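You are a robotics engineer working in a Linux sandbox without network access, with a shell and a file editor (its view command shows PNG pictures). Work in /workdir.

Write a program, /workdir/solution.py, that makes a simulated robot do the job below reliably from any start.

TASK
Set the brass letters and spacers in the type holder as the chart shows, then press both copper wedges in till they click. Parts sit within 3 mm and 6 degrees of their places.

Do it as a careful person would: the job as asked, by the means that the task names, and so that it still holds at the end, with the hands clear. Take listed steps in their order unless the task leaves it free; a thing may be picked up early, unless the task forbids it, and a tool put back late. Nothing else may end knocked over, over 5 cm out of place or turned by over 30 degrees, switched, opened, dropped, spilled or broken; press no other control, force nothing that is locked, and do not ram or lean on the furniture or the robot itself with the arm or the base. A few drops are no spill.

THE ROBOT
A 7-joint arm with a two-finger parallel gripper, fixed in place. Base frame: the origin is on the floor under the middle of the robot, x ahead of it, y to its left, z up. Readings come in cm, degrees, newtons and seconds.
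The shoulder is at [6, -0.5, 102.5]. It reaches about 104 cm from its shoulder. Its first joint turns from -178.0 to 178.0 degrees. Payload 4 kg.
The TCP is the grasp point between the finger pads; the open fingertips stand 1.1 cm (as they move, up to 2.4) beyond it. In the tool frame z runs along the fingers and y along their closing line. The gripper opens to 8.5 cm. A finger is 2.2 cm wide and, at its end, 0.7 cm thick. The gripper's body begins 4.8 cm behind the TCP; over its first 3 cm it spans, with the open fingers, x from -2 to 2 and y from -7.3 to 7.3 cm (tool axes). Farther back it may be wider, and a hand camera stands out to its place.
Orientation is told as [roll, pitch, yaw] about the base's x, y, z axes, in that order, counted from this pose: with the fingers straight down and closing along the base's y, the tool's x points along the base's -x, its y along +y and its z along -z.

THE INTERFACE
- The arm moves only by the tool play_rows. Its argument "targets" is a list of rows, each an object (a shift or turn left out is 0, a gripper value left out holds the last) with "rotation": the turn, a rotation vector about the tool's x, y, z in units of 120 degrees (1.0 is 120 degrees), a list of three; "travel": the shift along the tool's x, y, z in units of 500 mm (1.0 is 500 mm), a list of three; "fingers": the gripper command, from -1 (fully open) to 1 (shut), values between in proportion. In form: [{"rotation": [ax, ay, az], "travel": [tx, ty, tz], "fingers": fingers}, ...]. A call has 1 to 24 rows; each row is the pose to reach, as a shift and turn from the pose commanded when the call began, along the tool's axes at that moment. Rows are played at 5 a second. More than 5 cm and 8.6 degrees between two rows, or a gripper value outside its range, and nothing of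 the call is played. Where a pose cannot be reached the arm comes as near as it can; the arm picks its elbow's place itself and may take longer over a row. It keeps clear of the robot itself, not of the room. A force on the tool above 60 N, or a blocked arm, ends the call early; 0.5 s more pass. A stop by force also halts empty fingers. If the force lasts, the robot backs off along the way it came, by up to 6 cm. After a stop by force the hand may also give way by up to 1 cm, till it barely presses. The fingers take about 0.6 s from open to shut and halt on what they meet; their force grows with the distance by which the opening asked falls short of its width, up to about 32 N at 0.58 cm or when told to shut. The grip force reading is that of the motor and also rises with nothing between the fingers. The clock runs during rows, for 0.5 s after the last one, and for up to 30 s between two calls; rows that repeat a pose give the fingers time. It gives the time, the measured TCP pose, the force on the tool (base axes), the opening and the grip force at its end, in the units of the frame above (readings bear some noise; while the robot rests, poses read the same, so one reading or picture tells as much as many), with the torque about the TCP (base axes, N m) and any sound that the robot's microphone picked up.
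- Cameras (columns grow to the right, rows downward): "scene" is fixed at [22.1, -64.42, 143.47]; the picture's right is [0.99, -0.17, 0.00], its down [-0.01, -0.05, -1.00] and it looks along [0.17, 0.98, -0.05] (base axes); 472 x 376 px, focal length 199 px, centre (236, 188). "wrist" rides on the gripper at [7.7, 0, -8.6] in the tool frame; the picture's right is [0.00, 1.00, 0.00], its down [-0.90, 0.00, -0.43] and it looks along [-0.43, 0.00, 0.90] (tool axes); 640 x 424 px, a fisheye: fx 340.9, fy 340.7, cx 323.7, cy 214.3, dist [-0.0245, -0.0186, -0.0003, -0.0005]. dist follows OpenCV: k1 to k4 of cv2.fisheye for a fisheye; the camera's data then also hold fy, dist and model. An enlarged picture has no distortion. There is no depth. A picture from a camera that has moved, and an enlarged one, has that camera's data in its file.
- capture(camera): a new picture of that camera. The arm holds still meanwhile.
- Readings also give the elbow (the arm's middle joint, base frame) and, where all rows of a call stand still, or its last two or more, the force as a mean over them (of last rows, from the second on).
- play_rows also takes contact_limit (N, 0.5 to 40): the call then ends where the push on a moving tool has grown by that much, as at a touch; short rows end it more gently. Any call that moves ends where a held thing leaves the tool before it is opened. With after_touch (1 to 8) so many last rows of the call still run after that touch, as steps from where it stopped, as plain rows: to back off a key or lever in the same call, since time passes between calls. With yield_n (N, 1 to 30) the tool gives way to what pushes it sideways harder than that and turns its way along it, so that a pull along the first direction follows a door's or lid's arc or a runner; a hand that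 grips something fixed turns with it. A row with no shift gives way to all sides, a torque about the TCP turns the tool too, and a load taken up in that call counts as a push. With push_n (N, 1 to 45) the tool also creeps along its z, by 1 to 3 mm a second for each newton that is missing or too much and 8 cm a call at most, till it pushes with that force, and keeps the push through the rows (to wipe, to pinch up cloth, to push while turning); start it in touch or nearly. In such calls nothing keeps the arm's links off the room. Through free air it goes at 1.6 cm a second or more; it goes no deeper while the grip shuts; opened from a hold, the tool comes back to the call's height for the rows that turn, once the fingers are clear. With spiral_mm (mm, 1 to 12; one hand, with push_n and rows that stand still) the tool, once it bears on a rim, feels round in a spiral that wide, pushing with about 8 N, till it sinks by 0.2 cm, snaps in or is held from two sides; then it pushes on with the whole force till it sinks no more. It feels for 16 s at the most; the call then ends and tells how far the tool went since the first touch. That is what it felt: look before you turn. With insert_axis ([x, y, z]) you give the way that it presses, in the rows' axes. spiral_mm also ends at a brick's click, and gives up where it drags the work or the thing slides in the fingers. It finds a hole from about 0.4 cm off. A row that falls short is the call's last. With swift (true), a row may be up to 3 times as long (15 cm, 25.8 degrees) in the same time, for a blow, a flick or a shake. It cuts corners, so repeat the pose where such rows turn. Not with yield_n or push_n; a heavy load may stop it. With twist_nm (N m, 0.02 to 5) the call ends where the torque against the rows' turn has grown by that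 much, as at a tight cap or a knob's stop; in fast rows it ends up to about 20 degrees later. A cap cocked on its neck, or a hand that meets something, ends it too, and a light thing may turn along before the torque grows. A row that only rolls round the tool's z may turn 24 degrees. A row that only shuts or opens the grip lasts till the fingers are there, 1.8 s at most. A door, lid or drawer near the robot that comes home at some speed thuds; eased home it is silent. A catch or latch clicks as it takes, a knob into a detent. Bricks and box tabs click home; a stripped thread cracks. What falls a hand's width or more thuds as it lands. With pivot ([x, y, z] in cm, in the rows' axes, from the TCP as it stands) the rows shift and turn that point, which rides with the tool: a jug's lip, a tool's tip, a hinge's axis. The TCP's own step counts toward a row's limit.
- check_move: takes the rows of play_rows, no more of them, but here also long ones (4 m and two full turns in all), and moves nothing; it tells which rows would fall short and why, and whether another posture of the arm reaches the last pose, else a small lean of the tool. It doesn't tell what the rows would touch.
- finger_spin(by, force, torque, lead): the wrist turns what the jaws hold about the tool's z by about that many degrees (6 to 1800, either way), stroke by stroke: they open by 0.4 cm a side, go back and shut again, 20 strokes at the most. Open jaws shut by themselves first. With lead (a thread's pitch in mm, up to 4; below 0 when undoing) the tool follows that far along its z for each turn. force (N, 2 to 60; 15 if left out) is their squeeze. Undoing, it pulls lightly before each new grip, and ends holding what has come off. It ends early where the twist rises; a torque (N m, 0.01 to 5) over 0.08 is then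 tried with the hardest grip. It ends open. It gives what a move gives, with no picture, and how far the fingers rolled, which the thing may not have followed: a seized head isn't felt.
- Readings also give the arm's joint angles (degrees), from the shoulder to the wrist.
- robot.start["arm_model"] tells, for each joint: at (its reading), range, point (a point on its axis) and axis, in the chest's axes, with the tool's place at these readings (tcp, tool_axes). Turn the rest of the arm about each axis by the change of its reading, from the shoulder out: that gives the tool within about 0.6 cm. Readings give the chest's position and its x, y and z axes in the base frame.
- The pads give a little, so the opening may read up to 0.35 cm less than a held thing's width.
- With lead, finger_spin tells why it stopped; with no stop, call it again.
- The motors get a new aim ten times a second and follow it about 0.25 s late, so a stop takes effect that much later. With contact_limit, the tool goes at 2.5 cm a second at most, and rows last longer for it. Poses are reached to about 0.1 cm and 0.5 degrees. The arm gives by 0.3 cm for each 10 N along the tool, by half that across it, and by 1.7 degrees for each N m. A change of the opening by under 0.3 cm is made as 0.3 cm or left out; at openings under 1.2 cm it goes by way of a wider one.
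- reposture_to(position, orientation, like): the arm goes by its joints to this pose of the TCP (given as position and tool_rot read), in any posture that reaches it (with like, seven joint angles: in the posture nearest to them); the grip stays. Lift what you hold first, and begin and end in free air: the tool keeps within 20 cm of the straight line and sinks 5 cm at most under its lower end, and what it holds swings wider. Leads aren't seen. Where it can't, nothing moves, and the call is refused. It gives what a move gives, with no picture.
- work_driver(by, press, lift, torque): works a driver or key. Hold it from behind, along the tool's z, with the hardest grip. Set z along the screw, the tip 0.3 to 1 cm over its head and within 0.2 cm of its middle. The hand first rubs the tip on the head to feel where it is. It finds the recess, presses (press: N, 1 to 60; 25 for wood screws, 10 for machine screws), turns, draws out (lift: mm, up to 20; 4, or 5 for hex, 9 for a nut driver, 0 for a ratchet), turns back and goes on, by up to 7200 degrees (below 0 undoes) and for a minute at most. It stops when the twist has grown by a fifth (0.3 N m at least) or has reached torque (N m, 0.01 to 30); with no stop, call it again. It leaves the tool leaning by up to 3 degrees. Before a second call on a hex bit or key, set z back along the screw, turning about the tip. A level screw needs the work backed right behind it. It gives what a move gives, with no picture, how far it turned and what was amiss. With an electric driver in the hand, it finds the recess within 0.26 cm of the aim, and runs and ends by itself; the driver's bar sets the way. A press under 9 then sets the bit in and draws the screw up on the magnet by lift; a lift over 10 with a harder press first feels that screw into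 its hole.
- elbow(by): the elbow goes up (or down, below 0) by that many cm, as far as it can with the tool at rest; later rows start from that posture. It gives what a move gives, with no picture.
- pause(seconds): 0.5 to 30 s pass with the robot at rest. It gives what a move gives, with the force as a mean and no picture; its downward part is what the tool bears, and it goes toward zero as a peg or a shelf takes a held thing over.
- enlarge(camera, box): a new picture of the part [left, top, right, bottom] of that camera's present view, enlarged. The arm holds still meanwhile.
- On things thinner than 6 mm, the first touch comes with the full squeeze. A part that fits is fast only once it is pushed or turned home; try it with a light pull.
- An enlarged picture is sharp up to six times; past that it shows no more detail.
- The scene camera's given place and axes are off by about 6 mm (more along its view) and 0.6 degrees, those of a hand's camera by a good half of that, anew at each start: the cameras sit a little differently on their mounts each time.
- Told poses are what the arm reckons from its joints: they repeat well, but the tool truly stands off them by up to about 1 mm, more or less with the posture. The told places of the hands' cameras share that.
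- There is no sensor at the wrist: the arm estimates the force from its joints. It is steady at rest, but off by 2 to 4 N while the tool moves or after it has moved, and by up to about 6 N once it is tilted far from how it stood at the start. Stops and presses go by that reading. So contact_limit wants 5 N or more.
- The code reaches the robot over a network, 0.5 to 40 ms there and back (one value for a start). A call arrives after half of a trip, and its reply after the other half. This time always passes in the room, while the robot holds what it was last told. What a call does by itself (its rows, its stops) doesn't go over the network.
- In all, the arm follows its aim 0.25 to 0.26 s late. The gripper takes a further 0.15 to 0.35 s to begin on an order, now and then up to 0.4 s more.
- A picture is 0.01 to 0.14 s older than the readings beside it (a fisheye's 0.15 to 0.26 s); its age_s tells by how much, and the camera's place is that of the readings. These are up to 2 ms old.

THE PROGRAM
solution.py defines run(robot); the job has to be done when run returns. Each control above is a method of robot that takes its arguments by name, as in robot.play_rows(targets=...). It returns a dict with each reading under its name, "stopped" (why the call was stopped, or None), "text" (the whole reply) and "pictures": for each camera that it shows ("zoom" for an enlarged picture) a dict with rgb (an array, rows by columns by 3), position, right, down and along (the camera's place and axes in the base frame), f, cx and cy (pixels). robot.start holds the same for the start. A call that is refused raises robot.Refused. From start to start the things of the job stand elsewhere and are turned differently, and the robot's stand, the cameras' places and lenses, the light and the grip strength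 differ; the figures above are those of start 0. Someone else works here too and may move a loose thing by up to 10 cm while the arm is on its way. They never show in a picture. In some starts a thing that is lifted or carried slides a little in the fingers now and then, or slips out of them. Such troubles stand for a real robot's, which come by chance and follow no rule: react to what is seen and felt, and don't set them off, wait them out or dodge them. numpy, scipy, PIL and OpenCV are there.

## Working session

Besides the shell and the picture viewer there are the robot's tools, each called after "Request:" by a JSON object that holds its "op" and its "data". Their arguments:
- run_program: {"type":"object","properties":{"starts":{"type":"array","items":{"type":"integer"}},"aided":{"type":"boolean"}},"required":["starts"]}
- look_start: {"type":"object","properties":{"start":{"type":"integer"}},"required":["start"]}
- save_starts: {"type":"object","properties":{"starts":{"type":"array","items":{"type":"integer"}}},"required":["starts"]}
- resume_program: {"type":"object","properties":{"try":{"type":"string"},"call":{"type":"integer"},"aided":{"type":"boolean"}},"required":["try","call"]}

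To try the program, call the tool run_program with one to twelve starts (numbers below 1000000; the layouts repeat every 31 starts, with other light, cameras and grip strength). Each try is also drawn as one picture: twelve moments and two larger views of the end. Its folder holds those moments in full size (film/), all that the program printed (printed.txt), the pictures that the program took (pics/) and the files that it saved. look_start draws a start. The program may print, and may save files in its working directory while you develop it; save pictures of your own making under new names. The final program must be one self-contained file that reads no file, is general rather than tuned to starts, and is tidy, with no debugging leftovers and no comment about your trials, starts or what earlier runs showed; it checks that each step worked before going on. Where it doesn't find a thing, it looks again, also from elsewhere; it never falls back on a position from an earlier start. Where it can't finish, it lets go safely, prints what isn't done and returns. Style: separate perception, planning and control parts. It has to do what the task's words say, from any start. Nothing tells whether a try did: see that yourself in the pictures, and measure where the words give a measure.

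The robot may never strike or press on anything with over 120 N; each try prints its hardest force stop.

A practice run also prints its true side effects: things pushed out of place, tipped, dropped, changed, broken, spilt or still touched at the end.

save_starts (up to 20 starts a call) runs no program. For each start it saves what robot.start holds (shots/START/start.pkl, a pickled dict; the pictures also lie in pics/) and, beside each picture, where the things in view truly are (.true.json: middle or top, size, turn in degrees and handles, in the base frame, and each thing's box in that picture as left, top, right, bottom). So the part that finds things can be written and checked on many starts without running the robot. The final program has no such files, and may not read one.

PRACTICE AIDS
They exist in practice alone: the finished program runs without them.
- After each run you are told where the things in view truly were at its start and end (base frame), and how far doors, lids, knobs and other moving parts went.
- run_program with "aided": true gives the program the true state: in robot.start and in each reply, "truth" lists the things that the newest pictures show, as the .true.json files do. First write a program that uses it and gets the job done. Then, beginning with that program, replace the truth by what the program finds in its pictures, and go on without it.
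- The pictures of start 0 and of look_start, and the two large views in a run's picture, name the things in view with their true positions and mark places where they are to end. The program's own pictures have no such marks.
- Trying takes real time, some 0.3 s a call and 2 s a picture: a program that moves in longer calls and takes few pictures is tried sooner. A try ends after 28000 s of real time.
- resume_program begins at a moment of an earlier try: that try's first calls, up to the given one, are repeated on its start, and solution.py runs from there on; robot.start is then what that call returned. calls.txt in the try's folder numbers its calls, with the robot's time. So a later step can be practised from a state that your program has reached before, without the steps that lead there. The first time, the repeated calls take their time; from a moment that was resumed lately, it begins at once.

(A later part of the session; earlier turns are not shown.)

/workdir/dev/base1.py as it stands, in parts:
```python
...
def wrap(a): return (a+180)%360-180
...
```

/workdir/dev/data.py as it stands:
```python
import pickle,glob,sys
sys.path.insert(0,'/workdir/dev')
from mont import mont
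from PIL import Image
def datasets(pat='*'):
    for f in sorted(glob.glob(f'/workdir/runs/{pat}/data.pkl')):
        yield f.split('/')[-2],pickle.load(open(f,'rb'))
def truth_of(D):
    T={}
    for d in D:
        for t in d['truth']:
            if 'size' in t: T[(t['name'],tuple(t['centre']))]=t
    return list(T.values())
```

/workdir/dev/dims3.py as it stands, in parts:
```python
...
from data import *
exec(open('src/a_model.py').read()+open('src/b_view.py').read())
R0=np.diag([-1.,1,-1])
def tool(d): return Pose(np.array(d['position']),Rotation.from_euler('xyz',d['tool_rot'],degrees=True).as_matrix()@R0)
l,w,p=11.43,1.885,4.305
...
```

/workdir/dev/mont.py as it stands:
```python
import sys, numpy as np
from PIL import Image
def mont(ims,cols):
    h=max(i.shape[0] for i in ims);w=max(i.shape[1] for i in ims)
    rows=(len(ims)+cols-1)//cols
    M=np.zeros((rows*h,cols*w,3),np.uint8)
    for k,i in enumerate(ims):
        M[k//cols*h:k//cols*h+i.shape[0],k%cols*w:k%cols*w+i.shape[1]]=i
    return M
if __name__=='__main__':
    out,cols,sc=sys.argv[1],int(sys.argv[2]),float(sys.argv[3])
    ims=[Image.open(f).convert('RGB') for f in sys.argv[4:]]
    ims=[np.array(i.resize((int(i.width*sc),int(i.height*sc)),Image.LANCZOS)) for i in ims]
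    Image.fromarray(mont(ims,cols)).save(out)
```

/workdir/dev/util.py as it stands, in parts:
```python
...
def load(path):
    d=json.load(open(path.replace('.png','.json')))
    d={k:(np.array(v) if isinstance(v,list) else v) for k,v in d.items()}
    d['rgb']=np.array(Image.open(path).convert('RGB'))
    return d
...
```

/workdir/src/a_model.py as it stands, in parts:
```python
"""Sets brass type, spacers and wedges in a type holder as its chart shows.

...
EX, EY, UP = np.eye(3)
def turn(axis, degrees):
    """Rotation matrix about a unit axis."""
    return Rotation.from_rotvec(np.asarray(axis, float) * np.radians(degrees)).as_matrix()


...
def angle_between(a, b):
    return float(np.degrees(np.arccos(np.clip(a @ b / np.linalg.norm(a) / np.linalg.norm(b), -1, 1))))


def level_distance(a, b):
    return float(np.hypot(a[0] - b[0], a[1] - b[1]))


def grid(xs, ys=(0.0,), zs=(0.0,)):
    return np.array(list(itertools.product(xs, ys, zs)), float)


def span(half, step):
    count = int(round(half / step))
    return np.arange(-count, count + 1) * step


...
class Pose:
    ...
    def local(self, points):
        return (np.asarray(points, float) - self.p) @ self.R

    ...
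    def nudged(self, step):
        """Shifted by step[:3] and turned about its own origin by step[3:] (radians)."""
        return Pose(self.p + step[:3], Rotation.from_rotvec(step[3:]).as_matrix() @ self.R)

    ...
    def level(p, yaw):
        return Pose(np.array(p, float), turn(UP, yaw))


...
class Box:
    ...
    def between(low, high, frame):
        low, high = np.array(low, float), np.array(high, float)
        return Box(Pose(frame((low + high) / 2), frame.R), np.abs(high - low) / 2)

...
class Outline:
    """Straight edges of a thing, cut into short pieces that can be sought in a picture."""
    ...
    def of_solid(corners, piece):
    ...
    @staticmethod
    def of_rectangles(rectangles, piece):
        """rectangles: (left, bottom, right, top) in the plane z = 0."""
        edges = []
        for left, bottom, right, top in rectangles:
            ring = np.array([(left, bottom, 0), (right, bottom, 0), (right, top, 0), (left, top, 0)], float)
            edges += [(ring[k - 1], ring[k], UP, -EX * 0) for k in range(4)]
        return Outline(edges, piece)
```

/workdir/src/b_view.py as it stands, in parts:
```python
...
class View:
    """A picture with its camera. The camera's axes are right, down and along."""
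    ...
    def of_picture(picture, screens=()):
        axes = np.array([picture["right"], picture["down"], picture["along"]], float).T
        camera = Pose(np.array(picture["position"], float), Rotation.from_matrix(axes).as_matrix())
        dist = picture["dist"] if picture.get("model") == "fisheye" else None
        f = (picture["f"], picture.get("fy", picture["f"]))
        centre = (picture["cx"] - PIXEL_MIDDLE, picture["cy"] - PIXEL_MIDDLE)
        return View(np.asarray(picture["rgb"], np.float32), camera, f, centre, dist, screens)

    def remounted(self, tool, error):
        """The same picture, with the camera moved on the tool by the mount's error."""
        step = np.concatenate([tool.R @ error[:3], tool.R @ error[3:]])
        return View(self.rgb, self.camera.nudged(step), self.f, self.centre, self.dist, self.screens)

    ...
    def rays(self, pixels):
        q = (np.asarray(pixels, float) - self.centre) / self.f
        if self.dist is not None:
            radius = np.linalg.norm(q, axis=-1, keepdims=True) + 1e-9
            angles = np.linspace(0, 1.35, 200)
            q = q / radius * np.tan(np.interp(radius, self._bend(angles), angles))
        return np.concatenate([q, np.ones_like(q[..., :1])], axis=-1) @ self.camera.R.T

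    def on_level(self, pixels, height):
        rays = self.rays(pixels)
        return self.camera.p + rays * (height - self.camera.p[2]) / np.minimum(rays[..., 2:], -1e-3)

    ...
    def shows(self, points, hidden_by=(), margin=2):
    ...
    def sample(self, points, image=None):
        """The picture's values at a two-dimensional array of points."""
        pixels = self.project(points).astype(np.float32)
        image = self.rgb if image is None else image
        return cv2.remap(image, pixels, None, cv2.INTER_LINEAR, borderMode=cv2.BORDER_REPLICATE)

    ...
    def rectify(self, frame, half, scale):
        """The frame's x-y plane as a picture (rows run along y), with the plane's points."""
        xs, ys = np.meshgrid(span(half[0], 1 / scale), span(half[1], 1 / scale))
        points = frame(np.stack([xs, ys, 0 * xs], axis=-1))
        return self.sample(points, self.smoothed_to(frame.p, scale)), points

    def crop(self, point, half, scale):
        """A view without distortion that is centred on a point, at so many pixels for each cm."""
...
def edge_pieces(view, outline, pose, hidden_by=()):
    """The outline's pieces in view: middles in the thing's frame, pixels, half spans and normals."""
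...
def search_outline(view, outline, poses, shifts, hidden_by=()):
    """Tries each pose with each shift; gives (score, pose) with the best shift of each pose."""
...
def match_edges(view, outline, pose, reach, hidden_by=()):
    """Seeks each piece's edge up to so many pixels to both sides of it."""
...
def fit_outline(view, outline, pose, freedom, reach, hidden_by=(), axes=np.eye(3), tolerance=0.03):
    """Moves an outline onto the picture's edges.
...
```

```bash
cd /workdir && python - <<'E'
s=open('src/a_model.py').read()
s=s.replace("(ring[k - 1], ring[k], UP, -EX * 0)","(ring[k - 1], ring[k], UP, np.zeros(3))")
open('src/a_model.py','w').write(s)
E
cat > src/a2_things.py <<'E'


# A part's frame has its origin in the middle of the body, x along the row and z from foot to head.
PART_DEPTH = 1.8
CHAMFER = 0.08
GLYPH_RISE = 0.13
STROKE_WIDTH = 0.25
WEDGE_TAPER, WEDGE_TAPER_LENGTH = 0.15, 0.9


@dataclass(frozen=True, eq=False)
class Kind:
    name: str
    metal: str
    width: float
    height: float
    strokes: tuple = ()
    reversible: bool = False

    @property
    def half(self):
        return np.array([self.width, PART_DEPTH, self.height]) / 2

    @cached_property
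    def corners(self):
        x, y, z = self.half
        levels = [(x, y, z), (x, y, CHAMFER - z), (x - CHAMFER, y - CHAMFER, -z)]
        if self.name == "wedge":
            levels[1:] = [(x, y, WEDGE_TAPER_LENGTH - z), (x - WEDGE_TAPER, y, CHAMFER - z),
                          (x - WEDGE_TAPER - CHAMFER / 4, y - CHAMFER, -z)]
        return np.vstack([grid((-a, a), (-b, b), (c,)) for a, b, c in levels])

    @cached_property
    def outline(self):
        return Outline.of_solid(self.corners, 0.3)

    @cached_property
    def head_outline(self):
        x, y, z = self.half
        return Outline.of_rectangles([(-x, -y, x, y)], 0.3, z)

    @lru_cache
    def glyph(self, scale):
        """The head as a picture whose rows run along y: 1 on the strokes, 0 beside them."""
        xs, ys = np.meshgrid(span(self.width / 2 - 0.05, 1 / scale), span(PART_DEPTH / 2 - 0.05, 1 / scale))
        points, distance = np.stack([xs, ys], axis=-1), np.inf
        for stroke in self.strokes:
            for start, end in zip(np.array(stroke)[:-1], np.array(stroke)[1:]):
                at = np.clip((points - start) @ (end - start) / np.sum((end - start) ** 2), 0, 1)
                distance = np.minimum(distance, np.linalg.norm(points - start - at[..., None] * (end - start), axis=-1))
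        return np.clip((STROKE_WIDTH / 2 - distance) * scale / 1.5 + 0.5, 0, 1).astype(np.float32)


def arc(middle, radius, start, end):
    return [(middle + radius * np.cos(a), 0.63 * np.sin(a)) for a in np.radians(np.linspace(start, end, 17))]


def letter(name, width, *strokes, reversible=False):
    """Strokes are given as the type shows them from above: mirrored."""
    return Kind(name, "brass", width, 2.2, strokes, reversible)


LETTERS = (
    letter("A", 1.95, [(-0.72, -0.62), (0, 0.62), (0.72, -0.62)], [(-0.48, -0.25), (0.48, -0.25)]),
    letter("D", 1.50, [(0.5, -0.63), (0.5, 0.63), *arc(0.05, 0.57, 90, 270), (0.5, -0.63)]),
    letter("E", 1.35, [(-0.42, 0.63), (0.42, 0.63), (0.42, -0.63), (-0.42, -0.63)], [(0.42, 0), (-0.18, 0)]),
    letter("H", 1.65, [(-0.56, -0.63), (-0.56, 0.63)], [(0.56, -0.63), (0.56, 0.63)], [(-0.56, 0), (0.56, 0)],
           reversible=True),
    letter("L", 1.25, [(0.36, 0.63), (0.36, -0.63), (-0.35, -0.63)]),
    letter("M", 2.10, [(-0.78, -0.63), (-0.78, 0.63), (0, -0.33), (0.78, 0.63), (0.78, -0.63)]),
    letter("N", 1.80, [(-0.63, 0.63), (-0.63, -0.63), (0.63, 0.63), (0.63, -0.63)], reversible=True),
    letter("O", 1.73, arc(0, 0.58, 0, 360), reversible=True),
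)
SPACER = Kind("spacer", "steel", 1.4, 2.0, reversible=True)
WEDGE = Kind("wedge", "copper", 1.6, 2.0, reversible=True)
KINDS_OF = {"brass": LETTERS, "steel": (SPACER,), "copper": (WEDGE,)}

UPRIGHT = np.eye(3)
RESTING_TURNS = (UPRIGHT, turn(EY, 90), turn(EX, 90), turn(EX, 180))


@dataclass(frozen=True, eq=False)
class Part:
    kind: Kind
    pose: Pose

    @staticmethod
    def resting(kind, R, place, floor):
        return Part(kind, Pose(np.array([place[0], place[1], floor + np.abs(R[2]) @ kind.half]), R))

    @property
    def upright(self):
        return self.pose.R[2, 2] > 0.9

    @property
    def lying(self):
        return abs(self.pose.R[2, 2]) < 0.7

    @property
    def box(self):
        rise = UP * GLYPH_RISE * bool(self.kind.strokes)
        return Box.between(-self.kind.half, self.kind.half + rise, self.pose)

    @property
    def half_height(self):
        return float(np.abs(self.pose.R[2]) @ self.kind.half)


# The holder's frame has its origin in the middle of the top face and x toward the handle.
HOLDER_HALF = np.array([6.995, 4.195])
HOLDER_HEIGHT = 2.0
HANDLE_END, HANDLE_RADIUS = 15.6, 1.05
CHANNEL_HALF = np.array([5.715, 0.9425])
CHANNEL_LINES = (2.1525, -2.1525)
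CHANNEL_DEPTH = 1.0
HOLDER_OUTLINE = Outline.of_rectangles(
    [(*-HOLDER_HALF, *HOLDER_HALF)] + [(*((0, y) - CHANNEL_HALF), *((0, y) + CHANNEL_HALF)) for y in CHANNEL_LINES], 0.66)


def holder_boxes(holder):
    body = Box.between((*-HOLDER_HALF, -HOLDER_HEIGHT), (*HOLDER_HALF, 0), holder)
    handle = Box.between((HOLDER_HALF[0], -HANDLE_RADIUS, -HOLDER_HEIGHT), (HANDLE_END, HANDLE_RADIUS, 0.05), holder)
    return [body, handle]


@dataclass(frozen=True, eq=False)
class Slot:
    """A place in the holder: x is the part's middle once its row is pushed to the end away from the handle."""
    kind: Kind
    x: float
    y: float

    def part_at(self, holder, x=None, lift=0.0):
        middle = (self.x if x is None else x, self.y, self.kind.height / 2 - CHANNEL_DEPTH + lift)
        return Part(self.kind, Pose(holder(middle), holder.R))


# The chart's frame has its origin in the middle of the grey drawing of the holder and y up the sheet.
CHART_SCALE = 1.52
CHART_SHEET = (-13.15, -7.45, 26.85, 9.3)
CHART_OUTLINE = Outline.of_rectangles([(*-HOLDER_HALF * CHART_SCALE, *HOLDER_HALF * CHART_SCALE), CHART_SHEET], 1.5)

TRAY_HALF = np.array([10.0, 8.0])
TRAY_FLOOR, TRAY_RIM_HEIGHT, TRAY_RIM_WIDTH = 0.5, 0.9, 0.8

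PAD_HALF_WIDTH = 1.1
FULL_OPENING = 8.5
CAMERA_PLACE, CAMERA_AXIS = np.array([7.7, 0.0, -8.6]), np.array([-0.4322, 0.0, 0.9018])


def tip_length(opening):
    """How far the fingertips stand beyond the TCP."""
    return float(np.interp(opening, (0, 1.8, 3, 5, 7, FULL_OPENING), (2.39, 2.42, 2.36, 2.09, 1.65, 1.1)))


def finger_blocks(opening):
    """The fingers as (low corner, high corner) in the tool's frame: pads, their backs and their links."""
    inner, tip = opening / 2, tip_length(opening)
    shapes = ((PAD_HALF_WIDTH, 0.0, 0.75, 4.0, 0.0), (0.9, 0.6, 1.55, 5.5, 0.9), (2.0, 0.0, 3.3, 7.4, 4.2))
    return [(np.array([-x, side * (inner + near), tip - back]), np.array([x, side * (inner + far), tip - front]))
            for x, near, far, back, front in shapes for side in (-1, 1)]


BODY_BLOCKS = [
    (np.array([-2.0, -7.3, -7.8]), np.array([2.0, 7.3, -4.8])),
    (np.array([-4.0, -4.5, -15.0]), np.array([4.0, 4.5, -7.0])),
    (np.array([3.0, -2.2, -14.0]), np.array([10.3, 2.2, -6.8])),
    (np.array([-5.0, -5.0, -36.0]), np.array([7.0, 5.0, -15.0])),
]


@lru_cache
def hand_points(opening):
    """Points on the hand's surface in the tool's frame; they lie closest together on the fingers."""
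    points = []
    for low, high in finger_blocks(opening) + BODY_BLOCKS:
        step = 0.55 if max(low[2], high[2]) > 0 else 1.6 if max(low[2], high[2]) > -10 else 3.0
        counts = np.ceil(np.abs(high - low) / step).astype(int)
        cells = grid(*(range(count + 1) for count in counts))
        points.append((low + cells / counts * (high - low))[np.any((cells == 0) | (cells == counts), axis=1)])
    return np.vstack(points)


def finger_screens(tool, opening):
    """Boxes behind which the wrist camera sees nothing."""
    links = [(np.array([-2.0, side * opening / 2, -7.0]), np.array([2.0, side * 7.0, -3.0])) for side in (-1, 1)]
    palm = (np.array([-3.8, -4.0, -12.0]), np.array([3.8, 4.0, -5.6]))
    return [Box.between(low, high, tool) for low, high in [*finger_blocks(opening), *links, palm]]
E
python - <<'E'
s=open('/workdir/src/a_model.py').read()
s=s.replace('''def of_rectangles(rectangles, piece):
        """rectangles: (left, bottom, right, top) in the plane z = 0."""''','''def of_rectangles(rectangles, piece, z=0.0):
        """rectangles: (left, bottom, right, top) in a plane across z."""''').replace("[(left, bottom, 0), (right, bottom, 0), (right, top, 0), (left, top, 0)]","[(left, bottom, z), (right, bottom, z), (right, top, z), (left, top, z)]")
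open('/workdir/src/a_model.py','w').write(s)
E
cat > dev/lib.py <<'E'
import sys,glob,pickle; sys.path.insert(0,'/workdir/dev')
from data import *
import numpy as np; np.set_printoptions(suppress=True,precision=3,linewidth=160)
exec(''.join(open(f).read() for f in sorted(glob.glob('/workdir/src/*.py'))))
R0=np.diag([-1.,1,-1])
def tool_of(d): return Pose(np.array(d['position']),Rotation.from_euler('xyz',d['tool_rot'],degrees=True).as_matrix()@R0)
ERRS=pickle.load(open('/workdir/tmp/errs_free.pkl','rb'))
ZOFF={'010_start37':.2,'010_start35':-.18,'010_start42':-.1}
def view_of(name,d,cal=True):
    t=tool_of(d); v=View.of_picture(d['pic'],finger_screens(t,d['width']))
    return v.remounted(t,ERRS[name]) if cal else v
def true_holder(D):
    h=[t for t in truth_of(D) if t['name']=='type holder'][0]
    H=Pose.level(h['centre'],h['yaw']); return Pose(H([-4.25,0,1]),H.R)
def save(ims,cols,f='/workdir/tmp/m.png'): Image.fromarray(mont([np.clip(i,0,255).astype(np.uint8) for i in ims],cols)).save(f)
def draw(img,view,outline,pose,col=(0,255,0),hidden=()):
    m,px,sp,n=edge_pieces(view,outline,pose,hidden)
    for p,s in zip(px,sp): cv2.line(img,tuple(((p-s*.6)*16).astype(int)),tuple(((p+s*.6)*16).astype(int)),col,1,cv2.LINE_AA,4)
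E
cat > tmp/t.py <<'E'
exec(open('dev/lib.py').read())
ims=[]
for name,D in list(datasets())[:2]:
    d=D[0]; v=view_of(name,d); ys,xs=np.mgrid[:424,:640]
    r=v.rays(np.stack([xs,ys],-1)); P=v.camera.p+r/np.linalg.norm(r,axis=-1,keepdims=True)*30
    im=v.rgb.copy(); im[~v.shows(P)]*=(1,.5,.5); im[~v.shows(P)]+=(60,0,0); ims.append(im)
D=pickle.load(open('runs/011_start37/data2.pkl','rb'))
for d in [d for d in D if d['tag'][0] in('pre','hover','hoverz','after')][:4]:
    v=view_of('010_start37',d); ys,xs=np.mgrid[:v.rgb.shape[0],:640]
    r=v.rays(np.stack([xs,ys],-1)); P=v.camera.p+r/np.linalg.norm(r,axis=-1,keepdims=True)*30
    im=v.rgb.copy(); im[~v.shows(P)]+=(60,0,0); ims.append(im)
save(ims,3)
print(len(hand_points(3.0)))
for name,D in datasets():
    print(name,[np.median(d['pic']['rgb'][100:260,160:480].reshape(-1,3),axis=0).astype(int).tolist() for d in D if d['tag'] in('overview','survey')])
E
python tmp/t.py
```

```text
Traceback (most recent call last):
  File "/workdir/tmp/t.py", line 1, in <module>
    exec(open('dev/lib.py').read())
    ~~~~^^^^^^^^^^^^^^^^^^^^^^^^^^^
  File "<string>", line 4, in <module>
  File "<string>", line 11, in <module>
NameError: name 'dataclass' is not defined
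```

View /workdir/tmp/m.png

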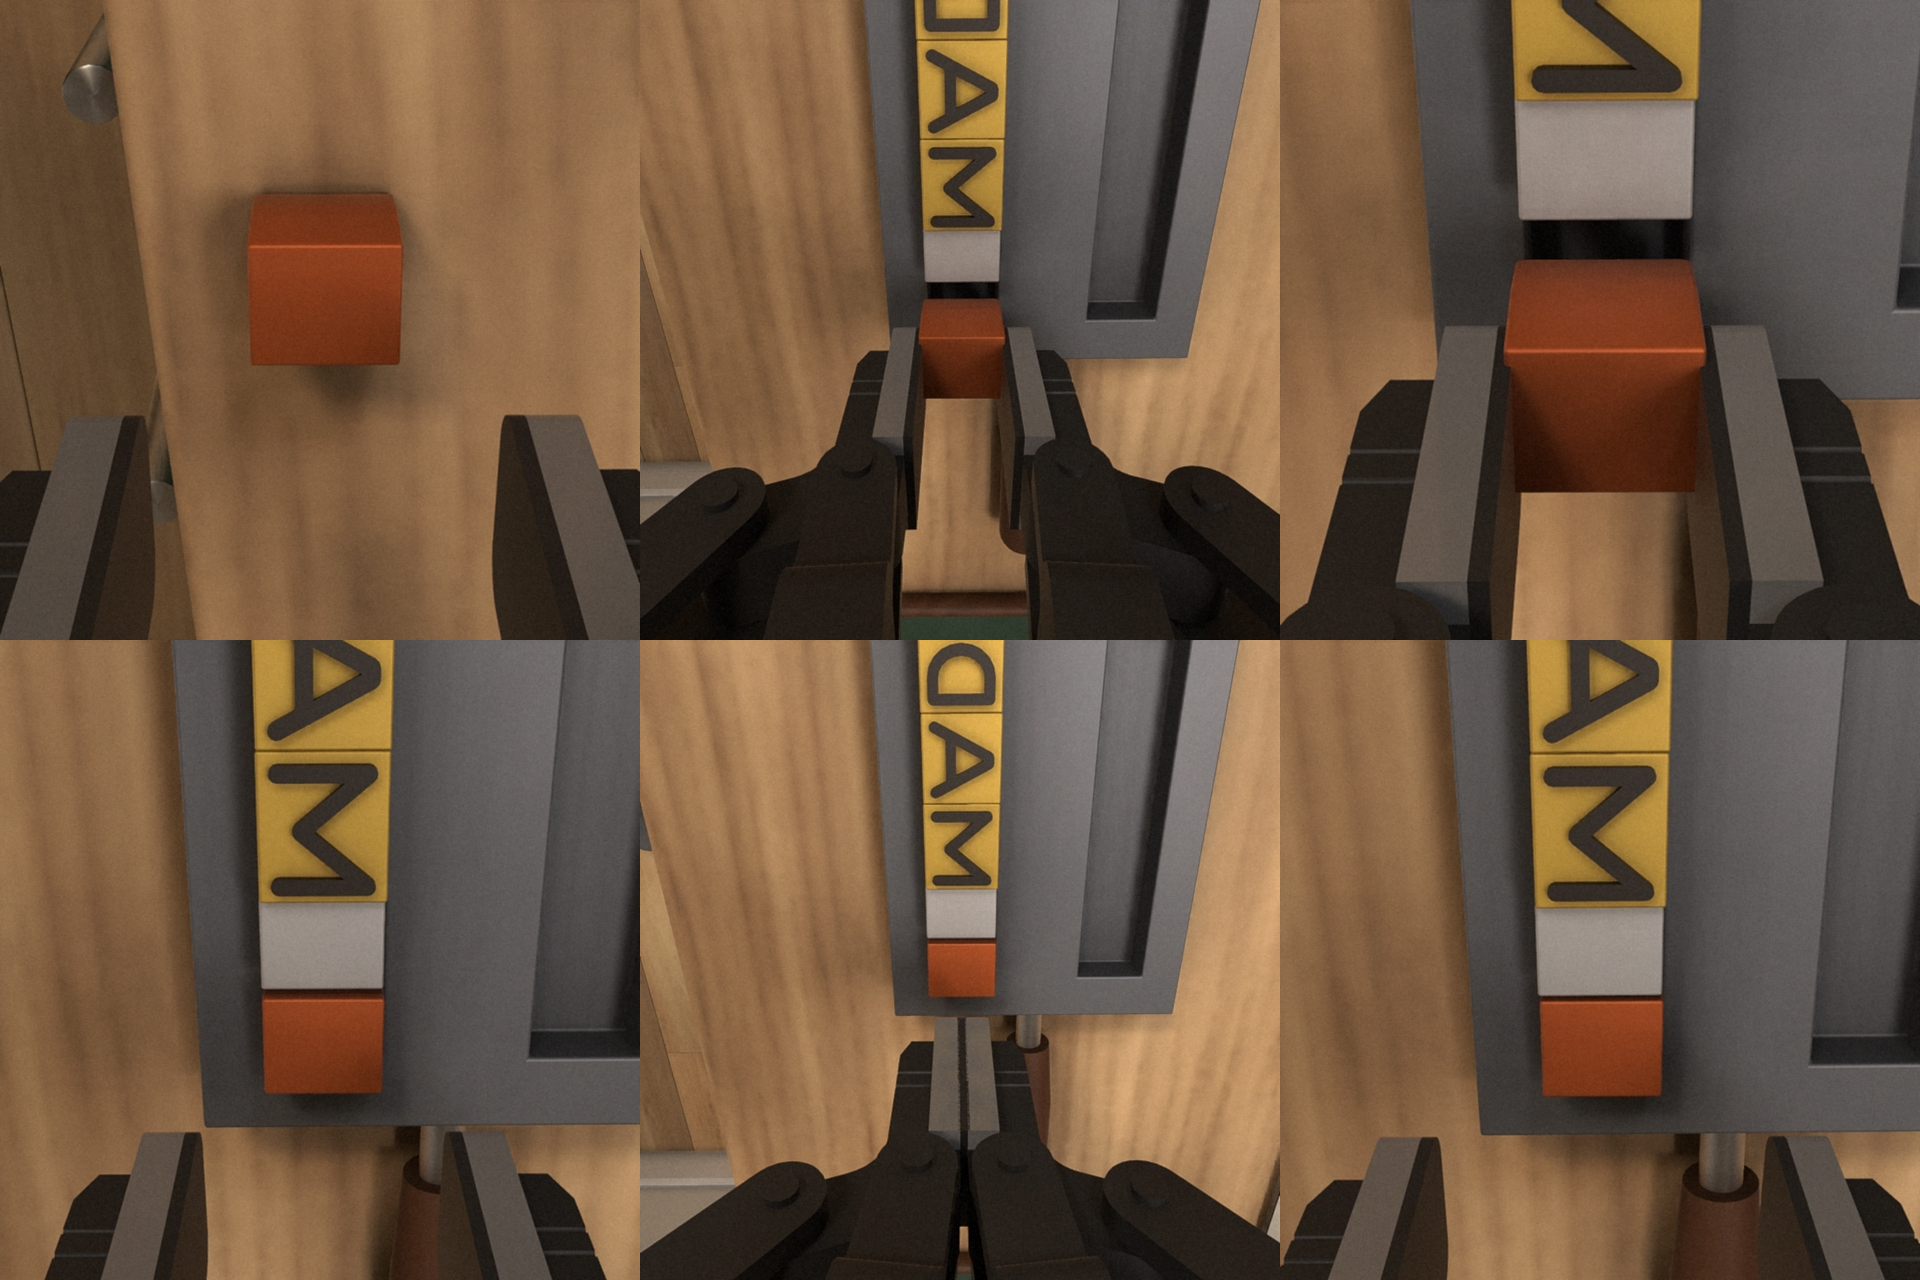

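```bash
cd /workdir && mv src/a_model.py src/a1_model.py && mv src/b_view.py src/b1_view.py && python tmp/t.py && python -c "
from PIL import Image
im=Image.open('tmp/m.png'); im.resize((im.width*3//4,im.height*3//4)).save('tmp/m.png')"
```

```text
1136
009_start33 [[149, 127, 95], [73, 81, 63], [164, 140, 106], [102, 96, 79], [210, 169, 123], [244, 200, 151]]
009_start34 [[169, 134, 100], [79, 73, 56], [127, 105, 81], [165, 130, 98], [104, 106, 84], [227, 183, 134]]
009_start36 [[163, 130, 98], [76, 78, 59], [118, 95, 72], [144, 122, 93], [109, 108, 85], [212, 172, 124]]
009_start38 [[172, 133, 99], [124, 102, 76], [138, 108, 87], [158, 122, 89], [197, 154, 111], [199, 156, 110]]
010_start31 [[128, 108, 89], [97, 80, 61], [147, 125, 99], [137, 118, 102], [192, 156, 122], [203, 170, 134]]
010_start32 [[183, 145, 112], [123, 95, 70], [181, 130, 97], [240, 177, 134], [234, 173, 125], [253, 203, 143]]
010_start35 [[186, 153, 117], [118, 100, 76], [180, 135, 105], [185, 151, 111], [230, 197, 158], [240, 207, 163]]
010_start37 [[175, 136, 98], [129, 107, 80], [150, 121, 88], [206, 161, 116], [231, 186, 139], [227, 186, 142]]
010_start39 [[186, 143, 100], [126, 99, 71], [157, 124, 88], [178, 137, 96], [215, 172, 128], [244, 206, 157]]
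010_start40 [[161, 125, 88], [115, 89, 67], [148, 117, 85], [163, 129, 92], [206, 165, 121], [221, 180, 135]]
010_start41 [[109, 103, 67], [118, 96, 69], [135, 101, 80], [172, 137, 106], [212, 168, 125], [238, 201, 153]]
010_start42 [[126, 109, 89], [97, 83, 60], [127, 102, 74], [167, 141, 106], [178, 143, 108], [232, 187, 138]]
```

View /workdir/tmp/m.png

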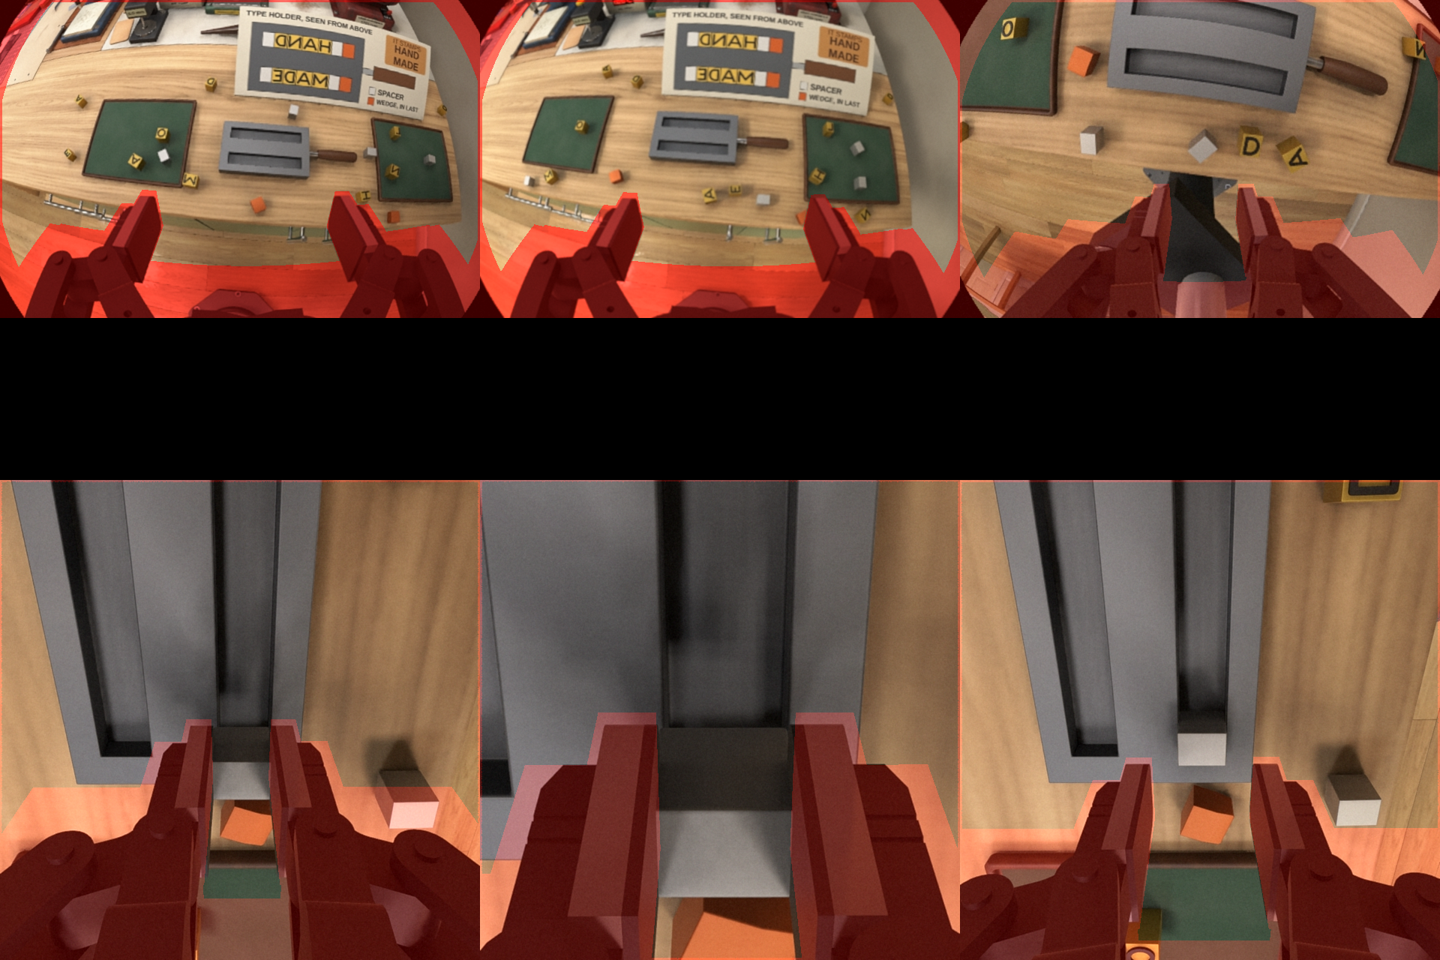

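```bash
cd /workdir && cat > src/b2_find.py <<'E'


def ramp(values, low, high):
    return np.clip((values - low) / (high - low), 0, 1)


def peaks(image, radius, least):
    """Rows and columns of an image's local maxima, the highest first."""
    disc = cv2.getStructuringElement(cv2.MORPH_ELLIPSE, (2 * radius + 1,) * 2)
    rows, columns = np.nonzero((image >= cv2.dilate(image, disc)) & (image > least))
    found = []
    for at in sorted(zip(rows, columns), key=lambda at: -image[at]):
        if all(np.hypot(at[0] - other[0], at[1] - other[1]) > radius for other in found):
            found.append(at)
    return found


class Palette:
    """Tells materials by colour. The bench's wood serves as the white balance."""
    WOOD = np.array([0.26, 0.33])

    def __init__(self, view):
        self.cast = np.zeros(2)
        _, red, yellow = self.channels(view.rgb[::4, ::4])
        wooden = (red > 0.1) & (red < 0.42) & (yellow > 0.18) & (yellow < 0.55)
        if wooden.any():
            self.cast = np.array([np.median(red[wooden]), np.median(yellow[wooden])]) - self.WOOD

    def channels(self, rgb):
        """Log brightness, redness (log red to green) and yellowness (log green to blue)."""
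        red, green, blue = np.moveaxis(np.log(np.asarray(rgb, np.float32) + 4), -1, 0)
        return (red + green) / 2, red - green - float(self.cast[0]), green - blue - float(self.cast[1])

    def grey(self, rgb):
        _, red, yellow = self.channels(rgb)
        return ramp(yellow, 0.22, 0.12) * ramp(np.abs(red - 0.02), 0.2, 0.12)

    def brass(self, rgb):
        _, red, yellow = self.channels(rgb)
        return ramp(yellow, 0.5, 0.7) * ramp(red - 0.45 * yellow, 0.25, 0.1)

    def copper(self, rgb):
        _, red, yellow = self.channels(rgb)
        return ramp(yellow, 0.35, 0.5) * ramp(red - 0.45 * yellow, 0.22, 0.35)

    def felt(self, rgb):
        _, red, yellow = self.channels(rgb)
        return ramp(red, -0.02, -0.1) * ramp(yellow, 0.05, 0.15)

    def brown(self, rgb):
        return ramp(self.channels(rgb)[1], 0.32, 0.42)

    def metals(self, rgb):
        return {"brass": self.brass(rgb), "copper": self.copper(rgb), "steel": self.grey(rgb)}


def ground_under(view, height, half):
    """A level frame in the middle of what a view shows, not farther out than half the patch that is wanted."""
    offset = view.on_level(view.centre, height) - view.camera.p
    offset[:2] *= min(1.0, half / 2 / (np.hypot(*offset[:2]) + 1e-9))
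    return Pose.level(view.camera.p + offset, 0)


def fit_holder(view, holder, play, twist, hidden_by=(), rise=0.05):
    """Finds the holder within so many cm and degrees of a guess. Gives its pose and the fit's quality."""
    coarse = view.crop(holder.p, 9 + play, 12)
    guesses = [Pose(holder.p, turn(UP, angle) @ holder.R) for angle in span(twist, 1.0)]
    found = search_outline(coarse, HOLDER_OUTLINE, guesses, grid(span(play, 0.1), span(play, 0.1)), hidden_by)
    if not found:
        return holder, 0.0
    return fit_outline(view, HOLDER_OUTLINE, found[0][1], np.array([0.3, 0.3, rise, 0, 0, 2]), 0.2, hidden_by)


def find_holder(view, palette, height, rise):
    """The holder in a wide view: a grey slab on a coloured ground, with a brown handle at one end."""
    scale, best = 2, []
    rgb, points = view.rectify(ground_under(view, height, 40), (40, 40), scale)
    grey = np.where(view.shows(points), palette.grey(rgb), 0.4).astype(np.float32)
    cells = grid(span(11, 1 / scale), span(11, 1 / scale)).reshape(22 * scale + 1, -1, 3).transpose(1, 0, 2)
    for yaw in range(0, 180, 6):
        outside = (np.abs(Pose.level((0, 0, 0), yaw).local(cells)[..., :2]) - HOLDER_HALF).max(axis=-1)
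        slab, ring = outside < -0.3, (outside > 1.2) & (outside < 3)
        response = cv2.filter2D(grey, -1, (slab / slab.sum() - ring / ring.sum()).astype(np.float32))
        at = np.unravel_index(np.argmax(response), response.shape)
        best.append((response[at], Pose.level(points[at], yaw)))
    contrast, holder = max(best, key=lambda entry: entry[0])
    if contrast < 0.35:
        return None
    holder, quality = fit_holder(view, holder, 1.5, 6, rise=rise)
    ends = [Pose(holder.p, turn(UP, angle) @ holder.R) for angle in (0, 180)]
    grips = [end(grid(np.linspace(9.5, HANDLE_END - 1, 9), (-0.3, 0, 0.3), (-0.5,)))[None] for end in ends]
    brown = [np.mean(palette.brown(view.sample(grip)) * view.shows(grip)) for grip in grips]
    return ends[int(np.argmax(brown))] if quality > 0.4 and abs(brown[0] - brown[1]) > 0.35 else None


def calibrate_mount(shots, holder, height_known):
    """The wrist camera's mount error and the holder's pose, from (view, tool) pairs that show the holder."""
    error = np.zeros(6)
    for play in (2.0, 0.4):
        seen = []
        for view, tool in shots:
            mounted = view.remounted(tool, error)
            fitted, quality = fit_holder(mounted, holder, play, 3, rise=1.0)
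            if quality > 0.5:
                seen.append((view, tool, match_edges(mounted, HOLDER_OUTLINE, fitted, 3)))
        if len(seen) < 4:
            return None

        def moved(x):
            return holder.nudged(np.array([x[6], x[7], 0.0 if height_known else x[8], 0, 0, x[9]]))

        def misses(x):
            found = [matches.misses(view.remounted(tool, x[:6]), moved(x)) * np.sqrt(matches.weights)
                     for view, tool, matches in seen]
            return np.concatenate([*found, x[:3] / 0.4, x[3:6] / 0.01, x[8:9]])

        solved = least_squares(misses, np.concatenate([error, np.zeros(4)]), loss="soft_l1", f_scale=0.5, x_scale="jac")
        error, holder = solved.x[:6], moved(solved.x)
    return (error, holder) if np.median(np.abs(solved.fun)) < 1.0 else None


def fit_chart(view, chart):
    return fit_outline(view, CHART_OUTLINE, chart, np.array([1.0, 1.0, 1.0, 4, 4, 4]), 0.9, tolerance=0.08)


def find_chart(view, palette):
    """The chart in a wide view: the dark grey drawing that encloses the most yellow."""
    light = palette.channels(view.rgb)[0]
    grey, yellow = palette.grey(view.rgb) > 0.5, palette.brass(view.rgb) > 0.5
    drawings = []
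    for level in np.arange(4.4, 5.2, 0.15):
        dark = cv2.morphologyEx((grey & (light < level)).astype(np.uint8), cv2.MORPH_OPEN, np.ones((5, 5), np.uint8))
        for contour in cv2.findContours(dark, cv2.RETR_EXTERNAL, cv2.CHAIN_APPROX_NONE)[0]:
            inside = cv2.fillPoly(np.zeros_like(dark), [contour], 1) > 0
            if inside.sum() > 1500 and yellow[inside].mean() > 0.05:
                drawings.append(contour[:, 0])
    ring = grid((-1, 1), (-1, 1))[[0, 1, 3, 2]] * (*HOLDER_HALF * CHART_SCALE, 0)
    found = []
    for contour in drawings:
        rays = view.rays(contour) @ view.camera.R
        corners = cv2.approxPolyN((1000 * rays[:, :2] / rays[:, 2:]).astype(np.float32), 4)[0].astype(float) / 1000
        for order in [np.roll(way, shift, axis=0) for way in (corners, corners[::-1]) for shift in range(4)]:
            _, rotation, place = cv2.solvePnP(ring, order, np.eye(3), None, flags=cv2.SOLVEPNP_SQPNP)
            chart = view.camera @ Pose(place.ravel(), cv2.Rodrigues(rotation)[0])
            if abs(chart.R[2, 0]) < 0.2 and chart.R[2, 1] > 0.2 and chart.R[2, 2] > 0.2:
                found.append(fit_chart(view, chart))
    chart, quality = max(found, key=lambda entry: entry[1], default=(None, 0.0))
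    return chart if quality > 0.45 else None


GLYPH_SCALE = 16


def ink(rgb):
    """High where a picture of brass or yellow paper bears a dark stroke."""
    smooth = np.asarray(rgb, np.float32)
    return smooth[..., 2] - (smooth[..., 0] + smooth[..., 1]) / 2


def match_glyphs(view, frame, play, kinds, size=1.0):
    """For each kind (score, kind, place): where its glyph fits best near the frame's origin, in the x-y plane."""
    rgb, points = view.rectify(frame, (np.array([1.1, 0.9]) + play) * size, GLYPH_SCALE / size)
    image, found = ink(rgb), []
    for kind in kinds:
        glyph = kind.glyph(GLYPH_SCALE)
        _, score, _, (column, row) = cv2.minMaxLoc(cv2.matchTemplate(image, glyph, cv2.TM_CCOEFF_NORMED))
        found.append((score, kind, points[row + glyph.shape[0] // 2, column + glyph.shape[1] // 2]))
    return sorted(found, key=lambda entry: -entry[0])


def read_chart(view, chart, palette):
    """The slots of both rows, each from the holder's closed end toward the handle, or None if unclear."""
    rows = []
    for y in CHANNEL_LINES:
        def metal_at(x):
            patch = chart(grid(x + span(0.3, 0.1), y + span(0.8, 0.1)) * CHART_SCALE)[None]
            shares = {metal: share.mean() for metal, share in palette.metals(view.sample(patch)).items()}
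            shares["steel"] *= palette.channels(view.sample(patch))[0].mean() > ground + 0.25
            shares["brass"] *= 2
            return max(shares, key=shares.get) if max(shares.values()) > 0.5 else None

        ground = palette.channels(view.sample(chart(grid(span(4, 0.5)) * CHART_SCALE)[None]))[0].mean()
        slots, drawn, end = [], -CHANNEL_HALF[0], -CHANNEL_HALF[0]
        while end < CHANNEL_HALF[0] - 1 and (metal := metal_at(drawn + 0.7)):
            kind = KINDS_OF[metal][0]
            if metal == "brass":
                frames = [Pose(chart(np.array([drawn + kind.width / 2, y, 0]) * CHART_SCALE), chart.R) for kind in LETTERS]
                matches = [match_glyphs(view, frame, (0.15 - 1.1 + kind.width / 2, 0.15), [kind], CHART_SCALE)[0]
                           for frame, kind in zip(frames, LETTERS)]
                score, kind, place = max(matches, key=lambda entry: entry[0])
                if score < 0.6:
                    return None
                drawn = chart.local(place)[0] / CHART_SCALE - kind.width / 2
            slots.append(Slot(kind, end + kind.width / 2, y))
            drawn, end = drawn + kind.width, end + kind.width
        if not slots or slots[-1].kind is not WEDGE or abs(end - CHANNEL_HALF[0]) > 0.4:
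            return None
        rows.append(slots)
    return rows
E
cat > tmp/t.py <<'E'
exec(open('dev/lib.py').read())
import time
for name,D in datasets():
    H=true_holder(D); ch=[t for t in truth_of(D) if t['name']=='setting chart'][0]
    pal=Palette(view_of(name,D[0],False)); out=[]; out2=[]
    t0=time.time()
    for d in D:
        if d['tag'] in('overview','survey'):
            v=view_of(name,d,False)
            h=find_holder(v,pal,90.5,1.0); out.append(None if h is None else (round(level_distance(h.p,H.p),1),round(wrap(h.yaw-H.yaw))))
            c=find_chart(v,pal); 
            if c is not None:
                if all(o is None for o in out2): C=c
                cc=Pose.level(ch['centre'],ch['yaw']); out2.append((*cc.local(c.p).round(1).tolist(),round(c.yaw),round(angle_between(c.R[:,2],UP))))
            else: out2.append(None)
    print(name,pal.cast.round(2),out,round(time.time()-t0,1)); print('    ',out2)
    d=[d for d in D if d['tag']=='chart'][0]; v=view_of(name,d); c,q=fit_chart(v,C); c,q=fit_chart(v,c)
    rows=read_chart(v,c,pal); print('    ',round(q,2),cc.local(c.p),c.yaw,angle_between(c.R[:,2],UP),rows and [''.join(s.kind.name[0] for s in r) for r in rows])
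E
python tmp/t.py
```

```text
009_start33 [-0.03 -0.01] [(0.5, 0), None, (0.5, 0), (0.5, 0), (0.7, 0), None] 2.2
     [(-7.2, 0.1, -0.6, -46, 40), (-7.0, -0.7, 0.4, -46, 39), (-6.7, -1.3, -0.7, -43, 59), None, None, None]Traceback (most recent call last):
  File "/workdir/tmp/t.py", line 17, in <module>
    d=[d for d in D if d['tag']=='chart'][0]; v=view_of(name,d); c,q=fit_chart(v,C); c,q=fit_chart(v,c)
      ~~~~~~~~~~~~~~~~~~~~~~~~~~~~~~~~~~~^^^
IndexError: list index out of range
```

```bash
cd /workdir && sed -i "s/d=\[d for d in D if d\['tag'\]=='chart'\]\[0\]; v=view_of(name,d)/d=([d for d in D if d['tag']=='chart']+D)[0]; v=view_of(name,d)/; s/print('    ',round(q,2)/print('    ',d['tag'],round(q,2)/" tmp/t.py && python tmp/t.py
```

```text
009_start33 [-0.03 -0.01] [(0.5, 0), None, (0.5, 0), (0.5, 0), (0.7, 0), None] 2.4
     [(-7.2, 0.1, -0.6, -46, 40), (-7.0, -0.7, 0.4, -46, 39), (-6.7, -1.3, -0.7, -43, 59), None, None, None]
     overview 0.77 [-7.22  -0.275 -0.767] -46.34933812402062 40.708202469845475 ['sDNAHsw', 'sEDAMsw']
009_start34 [-0.04  0.01] [(0.4, 0), None, (0.2, 0), (0.3, 0), (0.3, 0), None] 2.6
     [(-7.2, -0.2, -1.1, -46, 40), (-7.8, -0.6, -1.3, -45, 40), None, (-7.1, -0.5, -1.4, -46, 44), (-6.6, -0.5, -1.1, -45, 40), None]
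     overview 0.74 [-7.604 -0.684 -0.64 ] -46.422070732114214 39.97028072496578 None
009_start36 [-0.05  0.02] [(0.5, 0), None, (0.5, 0), (0.5, 0), (0.5, 0), None] 2.2
     [(-7.3, -0.1, -0.7, -45, 42), (-7.8, -0.2, -0.8, -45, 40), None, (-7.3, -0.5, -1.3, -47, 50), (-6.7, -0.2, -0.8, -45, 40), None]
     overview 0.77 [-7.302 -0.534 -0.66 ] -45.1779556023011 42.91821008190422 ['sDNAHsw', 'sEDAMsw']
009_start38 [-0.02 -0.01] [(0.5, 0), None, None, None, None, (0.9, 0)] 2.1
     [(-7.3, -0.3, -1.5, -46, 40), (-7.8, -0.7, -1.8, -45, 40), (-7.5, -0.8, -1.5, -45, 41), (-7.2, -0.7, -1.5, -45, 40), None, None]
     chart 0.74 [-6.805 -0.728 -0.721] -44.42397437641036 39.691717396391 ['sDNAHsw', 'sEDAMsw']Traceback (most recent call last):
  File "/workdir/tmp/t.py", line 4, in <module>
    H=true_holder(D); ch=[t for t in truth_of(D) if t['name']=='setting chart'][0]
                         ~~~~~~~~~~~~~~~~~~~~~~~~~~~~~~~~~~~~~~~~~~~~~~~~~~~~~~^^^
IndexError: list index out of range
```

```bash
cd /workdir && python - <<'E'
s=open('src/b2_find.py').read()
s=s.replace('''def fit_chart(view, chart):
    return fit_outline(view, CHART_OUTLINE, chart, np.array([1.0, 1.0, 1.0, 4, 4, 4]), 0.9, tolerance=0.08)
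''','''def fit_chart(view, chart):
    leaning = Pose(chart.p, turn(UP, chart.yaw) @ turn(EX, CHART_LEAN))
    return fit_outline(view, CHART_OUTLINE, leaning, np.array([1.0, 1.0, 1.0, 0.1, 0.1, 4]), 1.0, tolerance=0.06)
''').replace("if abs(chart.R[2, 0]) < 0.2 and chart.R[2, 1] > 0.2 and chart.R[2, 2] > 0.2:","if abs(chart.R[2, 0]) < 0.15 and abs(angle_between(chart.R[:, 1], UP) - 90 + CHART_LEAN) < 12:\n                if chart.R[2,2]<0: continue")
s=s.replace("if abs(chart.R[2, 0]) < 0.15 and abs(angle_between(chart.R[:, 1], UP) - 90 + CHART_LEAN) < 12:\n                if chart.R[2,2]<0: continue","if angle_between(chart.R[2], turn(EX, CHART_LEAN)[2]) < 12:")
open('src/b2_find.py','w').write(s)
s=open('src/a2_things.py').read()
s=s.replace("CHART_SCALE = 1.52\n","CHART_SCALE = 1.52\nCHART_LEAN = 40.0\n")
open('src/a2_things.py','w').write(s)
E
cat > tmp/t.py <<'E'
exec(open('dev/lib.py').read())
import time
ims=[]
for name,D in datasets():
    H=true_holder(D); ch=([t for t in truth_of(D) if t['name']=='setting chart']+[dict(centre=[0,0,94.1],yaw=-45)])[0]
    pal=Palette(view_of(name,D[0],False)); out=[]; out2=[]
    t0=time.time()
    for d in D:
        if d['tag'] in('overview','survey'):
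            v=view_of(name,d,False)
            h=find_holder(v,pal,90.5,1.0); out.append(None if h is None else (round(level_distance(h.p,H.p),1),round(wrap(h.yaw-H.yaw))))
            c=find_chart(v,pal); 
            if c is not None:
                if all(o is None for o in out2): C=c; dd=d
                cc=Pose.level(ch['centre'],ch['yaw']); out2.append((*cc.local(c.p).round(1).tolist(),round(c.yaw)))
            else: out2.append(None)
    print(name,pal.cast.round(2),out,round(time.time()-t0,1)); print('    ',out2)
    d=([d for d in D if d['tag']=='chart']+[dd])[0]; v=view_of(name,d); c,q=fit_chart(v,C); c,q=fit_chart(v,c)
    rows=read_chart(v,c,pal); print('    ',d['tag'],round(q,2),cc.local(c.p),round(c.yaw,1),rows and [''.join(s.kind.name[0] for s in r) for r in rows])
    if len(ims)<6:
        im,_=v.rectify(Pose(c([7,1,0]),c.R),(22,10),16); im=im[::-1].copy()
        for l,b,r,t in [(*-HOLDER_HALF*CHART_SCALE,*HOLDER_HALF*CHART_SCALE),CHART_SHEET]+[(*(((0,y)-CHANNEL_HALF)*CHART_SCALE),*(((0,y)+CHANNEL_HALF)*CHART_SCALE)) for y in CHANNEL_LINES]:
            cv2.rectangle(im,(int((l+15)*16),int((11-t)*16)),(int((r+15)*16),int((11-b)*16)),(0,255,0),1)
        ims.append(im)
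save(ims,2)
E
python tmp/t.py
```

```text
009_start33 [-0.03 -0.01] [(0.5, 0), None, (0.5, 0), (0.5, 0), (0.7, 0), None] 2.2
     [(-7.1, 0.0, -0.5, -45), (-7.5, -0.3, -0.6, -45), None, None, None, None]
     overview 0.72 [-7.121 -0.412 -0.576] -44.2 None
009_start34 [-0.04  0.01] [(0.4, 0), None, (0.2, 0), (0.3, 0), (0.3, 0), None] 2.0
     [(-7.2, -0.2, -1.1, -45), (-7.8, -0.6, -1.3, -45), None, None, (-6.7, -0.5, -1.1, -45), None]
     overview 0.69 [-7.435 -0.543 -0.858] -44.1 None
009_start36 [-0.05  0.02] [(0.5, 0), None, (0.5, 0), (0.5, 0), (0.5, 0), None] 2.2
     [(-7.3, -0.1, -0.6, -45), (-7.8, -0.2, -0.8, -45), None, None, (-6.7, -0.2, -0.8, -45), None]
     overview 0.76 [-7.303 -0.531 -0.576] -45.1 ['sDNAHsw', 'sEDAMsw']
009_start38 [-0.02 -0.01] [(0.5, 0), None, None, None, None, (0.9, 0)] 2.0
     [(-7.3, -0.4, -1.4, -45), (-7.8, -0.7, -1.8, -45), (-7.4, -0.7, -1.6, -45), (-7.2, -0.7, -1.5, -45), None, None]
     chart 0.64 [-6.804 -0.794 -0.614] -44.1 ['sDNAHsw', 'sEDAMsw']
010_start31 [-0.04 -0.05] [(0.1, -1), None, (0.1, -1), (0.0, -1), (0.2, -1), None] 2.0
     [(5.0, 71.8, -1.1, -45), (4.5, 71.8, -1.2, -45), (4.9, 71.6, -1.2, -45), (5.2, 71.5, -1.1, -45), (5.5, 71.3, -1.0, -45), None]
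     overview 0.71 [ 4.764 71.849 -0.711] -44.3 None
010_start32 [0.03 0.01] [(0.2, 0), (0.6, 0), (0.2, 0), (0.1, 0), (0.2, 0), (0.2, 0)] 2.0
     [(-7.1, -0.4, -1.3, -45), (-7.5, -0.8, -1.3, -45), (-7.2, -0.7, -1.3, -45), (-7.0, -0.7, -1.3, -45), (-6.6, -0.6, -1.2, -45), None]
     chart 0.62 [-7.076 -0.802 -0.824] -45.0 ['sDNAHsw', 'sEDAMsw']
010_start35 [-0.05 -0.06] [(0.6, 0), None, None, (0.4, 0), None, None] 2.1
     [(-6.9, -0.3, -1.8, -45), None, (-7.0, -0.8, -1.9, -45), (-6.8, -0.8, -1.7, -45), (-6.4, -0.7, -1.6, -45), None]
     chart 0.69 [-7.2   -0.798 -0.819] -44.7 ['sDNAHsw', 'sEDAMsw']
010_start37 [-0.02 -0.02] [(0.2, 0), None, (0.3, 0), (0.3, 0), (0.2, 0), None] 2.6
     [(-7.3, -0.5, -0.1, -45), (-7.9, -0.7, 0.1, -45), (-7.5, -0.7, -0.1, -45), (-7.1, -0.6, -0.3, -45), None, None]
     chart 0.64 [-7.228 -0.788 -0.569] -44.7 ['sDNAHsw', 'sEDAMsw']
010_start39 [-0.02 -0.02] [(0.5, 0), None, (0.3, 0), None, None, None] 1.9
     [(-7.0, -0.2, -1.3, -45), (-7.5, -0.6, -1.7, -45), (-7.1, -0.6, -1.5, -45), (-6.8, -0.5, -1.4, -45), None, None]
     chart 0.68 [-6.989 -0.868 -0.645] -44.2 ['sDNAHsw', 'sEDAMsw']
010_start40 [-0.03 -0.01] [(0.5, 0), None, (0.5, 0), (0.5, 0), (0.5, 0), None] 2.0
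     [(-7.2, -0.3, -0.5, -45), (-7.7, -0.5, -0.5, -45), (-7.3, -0.5, -0.5, -45), (-6.9, -0.5, -0.5, -45), None, None]
     chart 0.39 [-7.076 -0.153  0.242] -44.8 None
010_start41 [-0.03 -0.  ] [(1.1, 0), None, None, (0.6, 0), (0.7, 0), None] 2.2
     [None, None, (-7.0, -1.3, 0.2, -45), (-6.7, -1.3, 0.2, -45), (-6.4, -1.4, 0.2, -45), None]
     chart 0.65 [-7.097 -0.886 -0.773] -44.6 ['sDNAHsw', 'sEDAMsw']
010_start42 [-0.03 -0.  ] [(0.1, -1), None, None, (0.1, -1), (0.0, -1), (0.1, -1)] 1.9
     [(-7.3, -0.7, -0.7, -45), None, (-7.5, -0.7, -0.7, -45), (-7.1, -0.8, -0.8, -45), (-6.7, -0.9, -0.8, -45), (-6.6, -1.0, -0.8, -45)]
     chart 0.64 [-7.147 -0.811 -0.852] -45.8 ['sDNAHsw', 'sEDAMsw']
```

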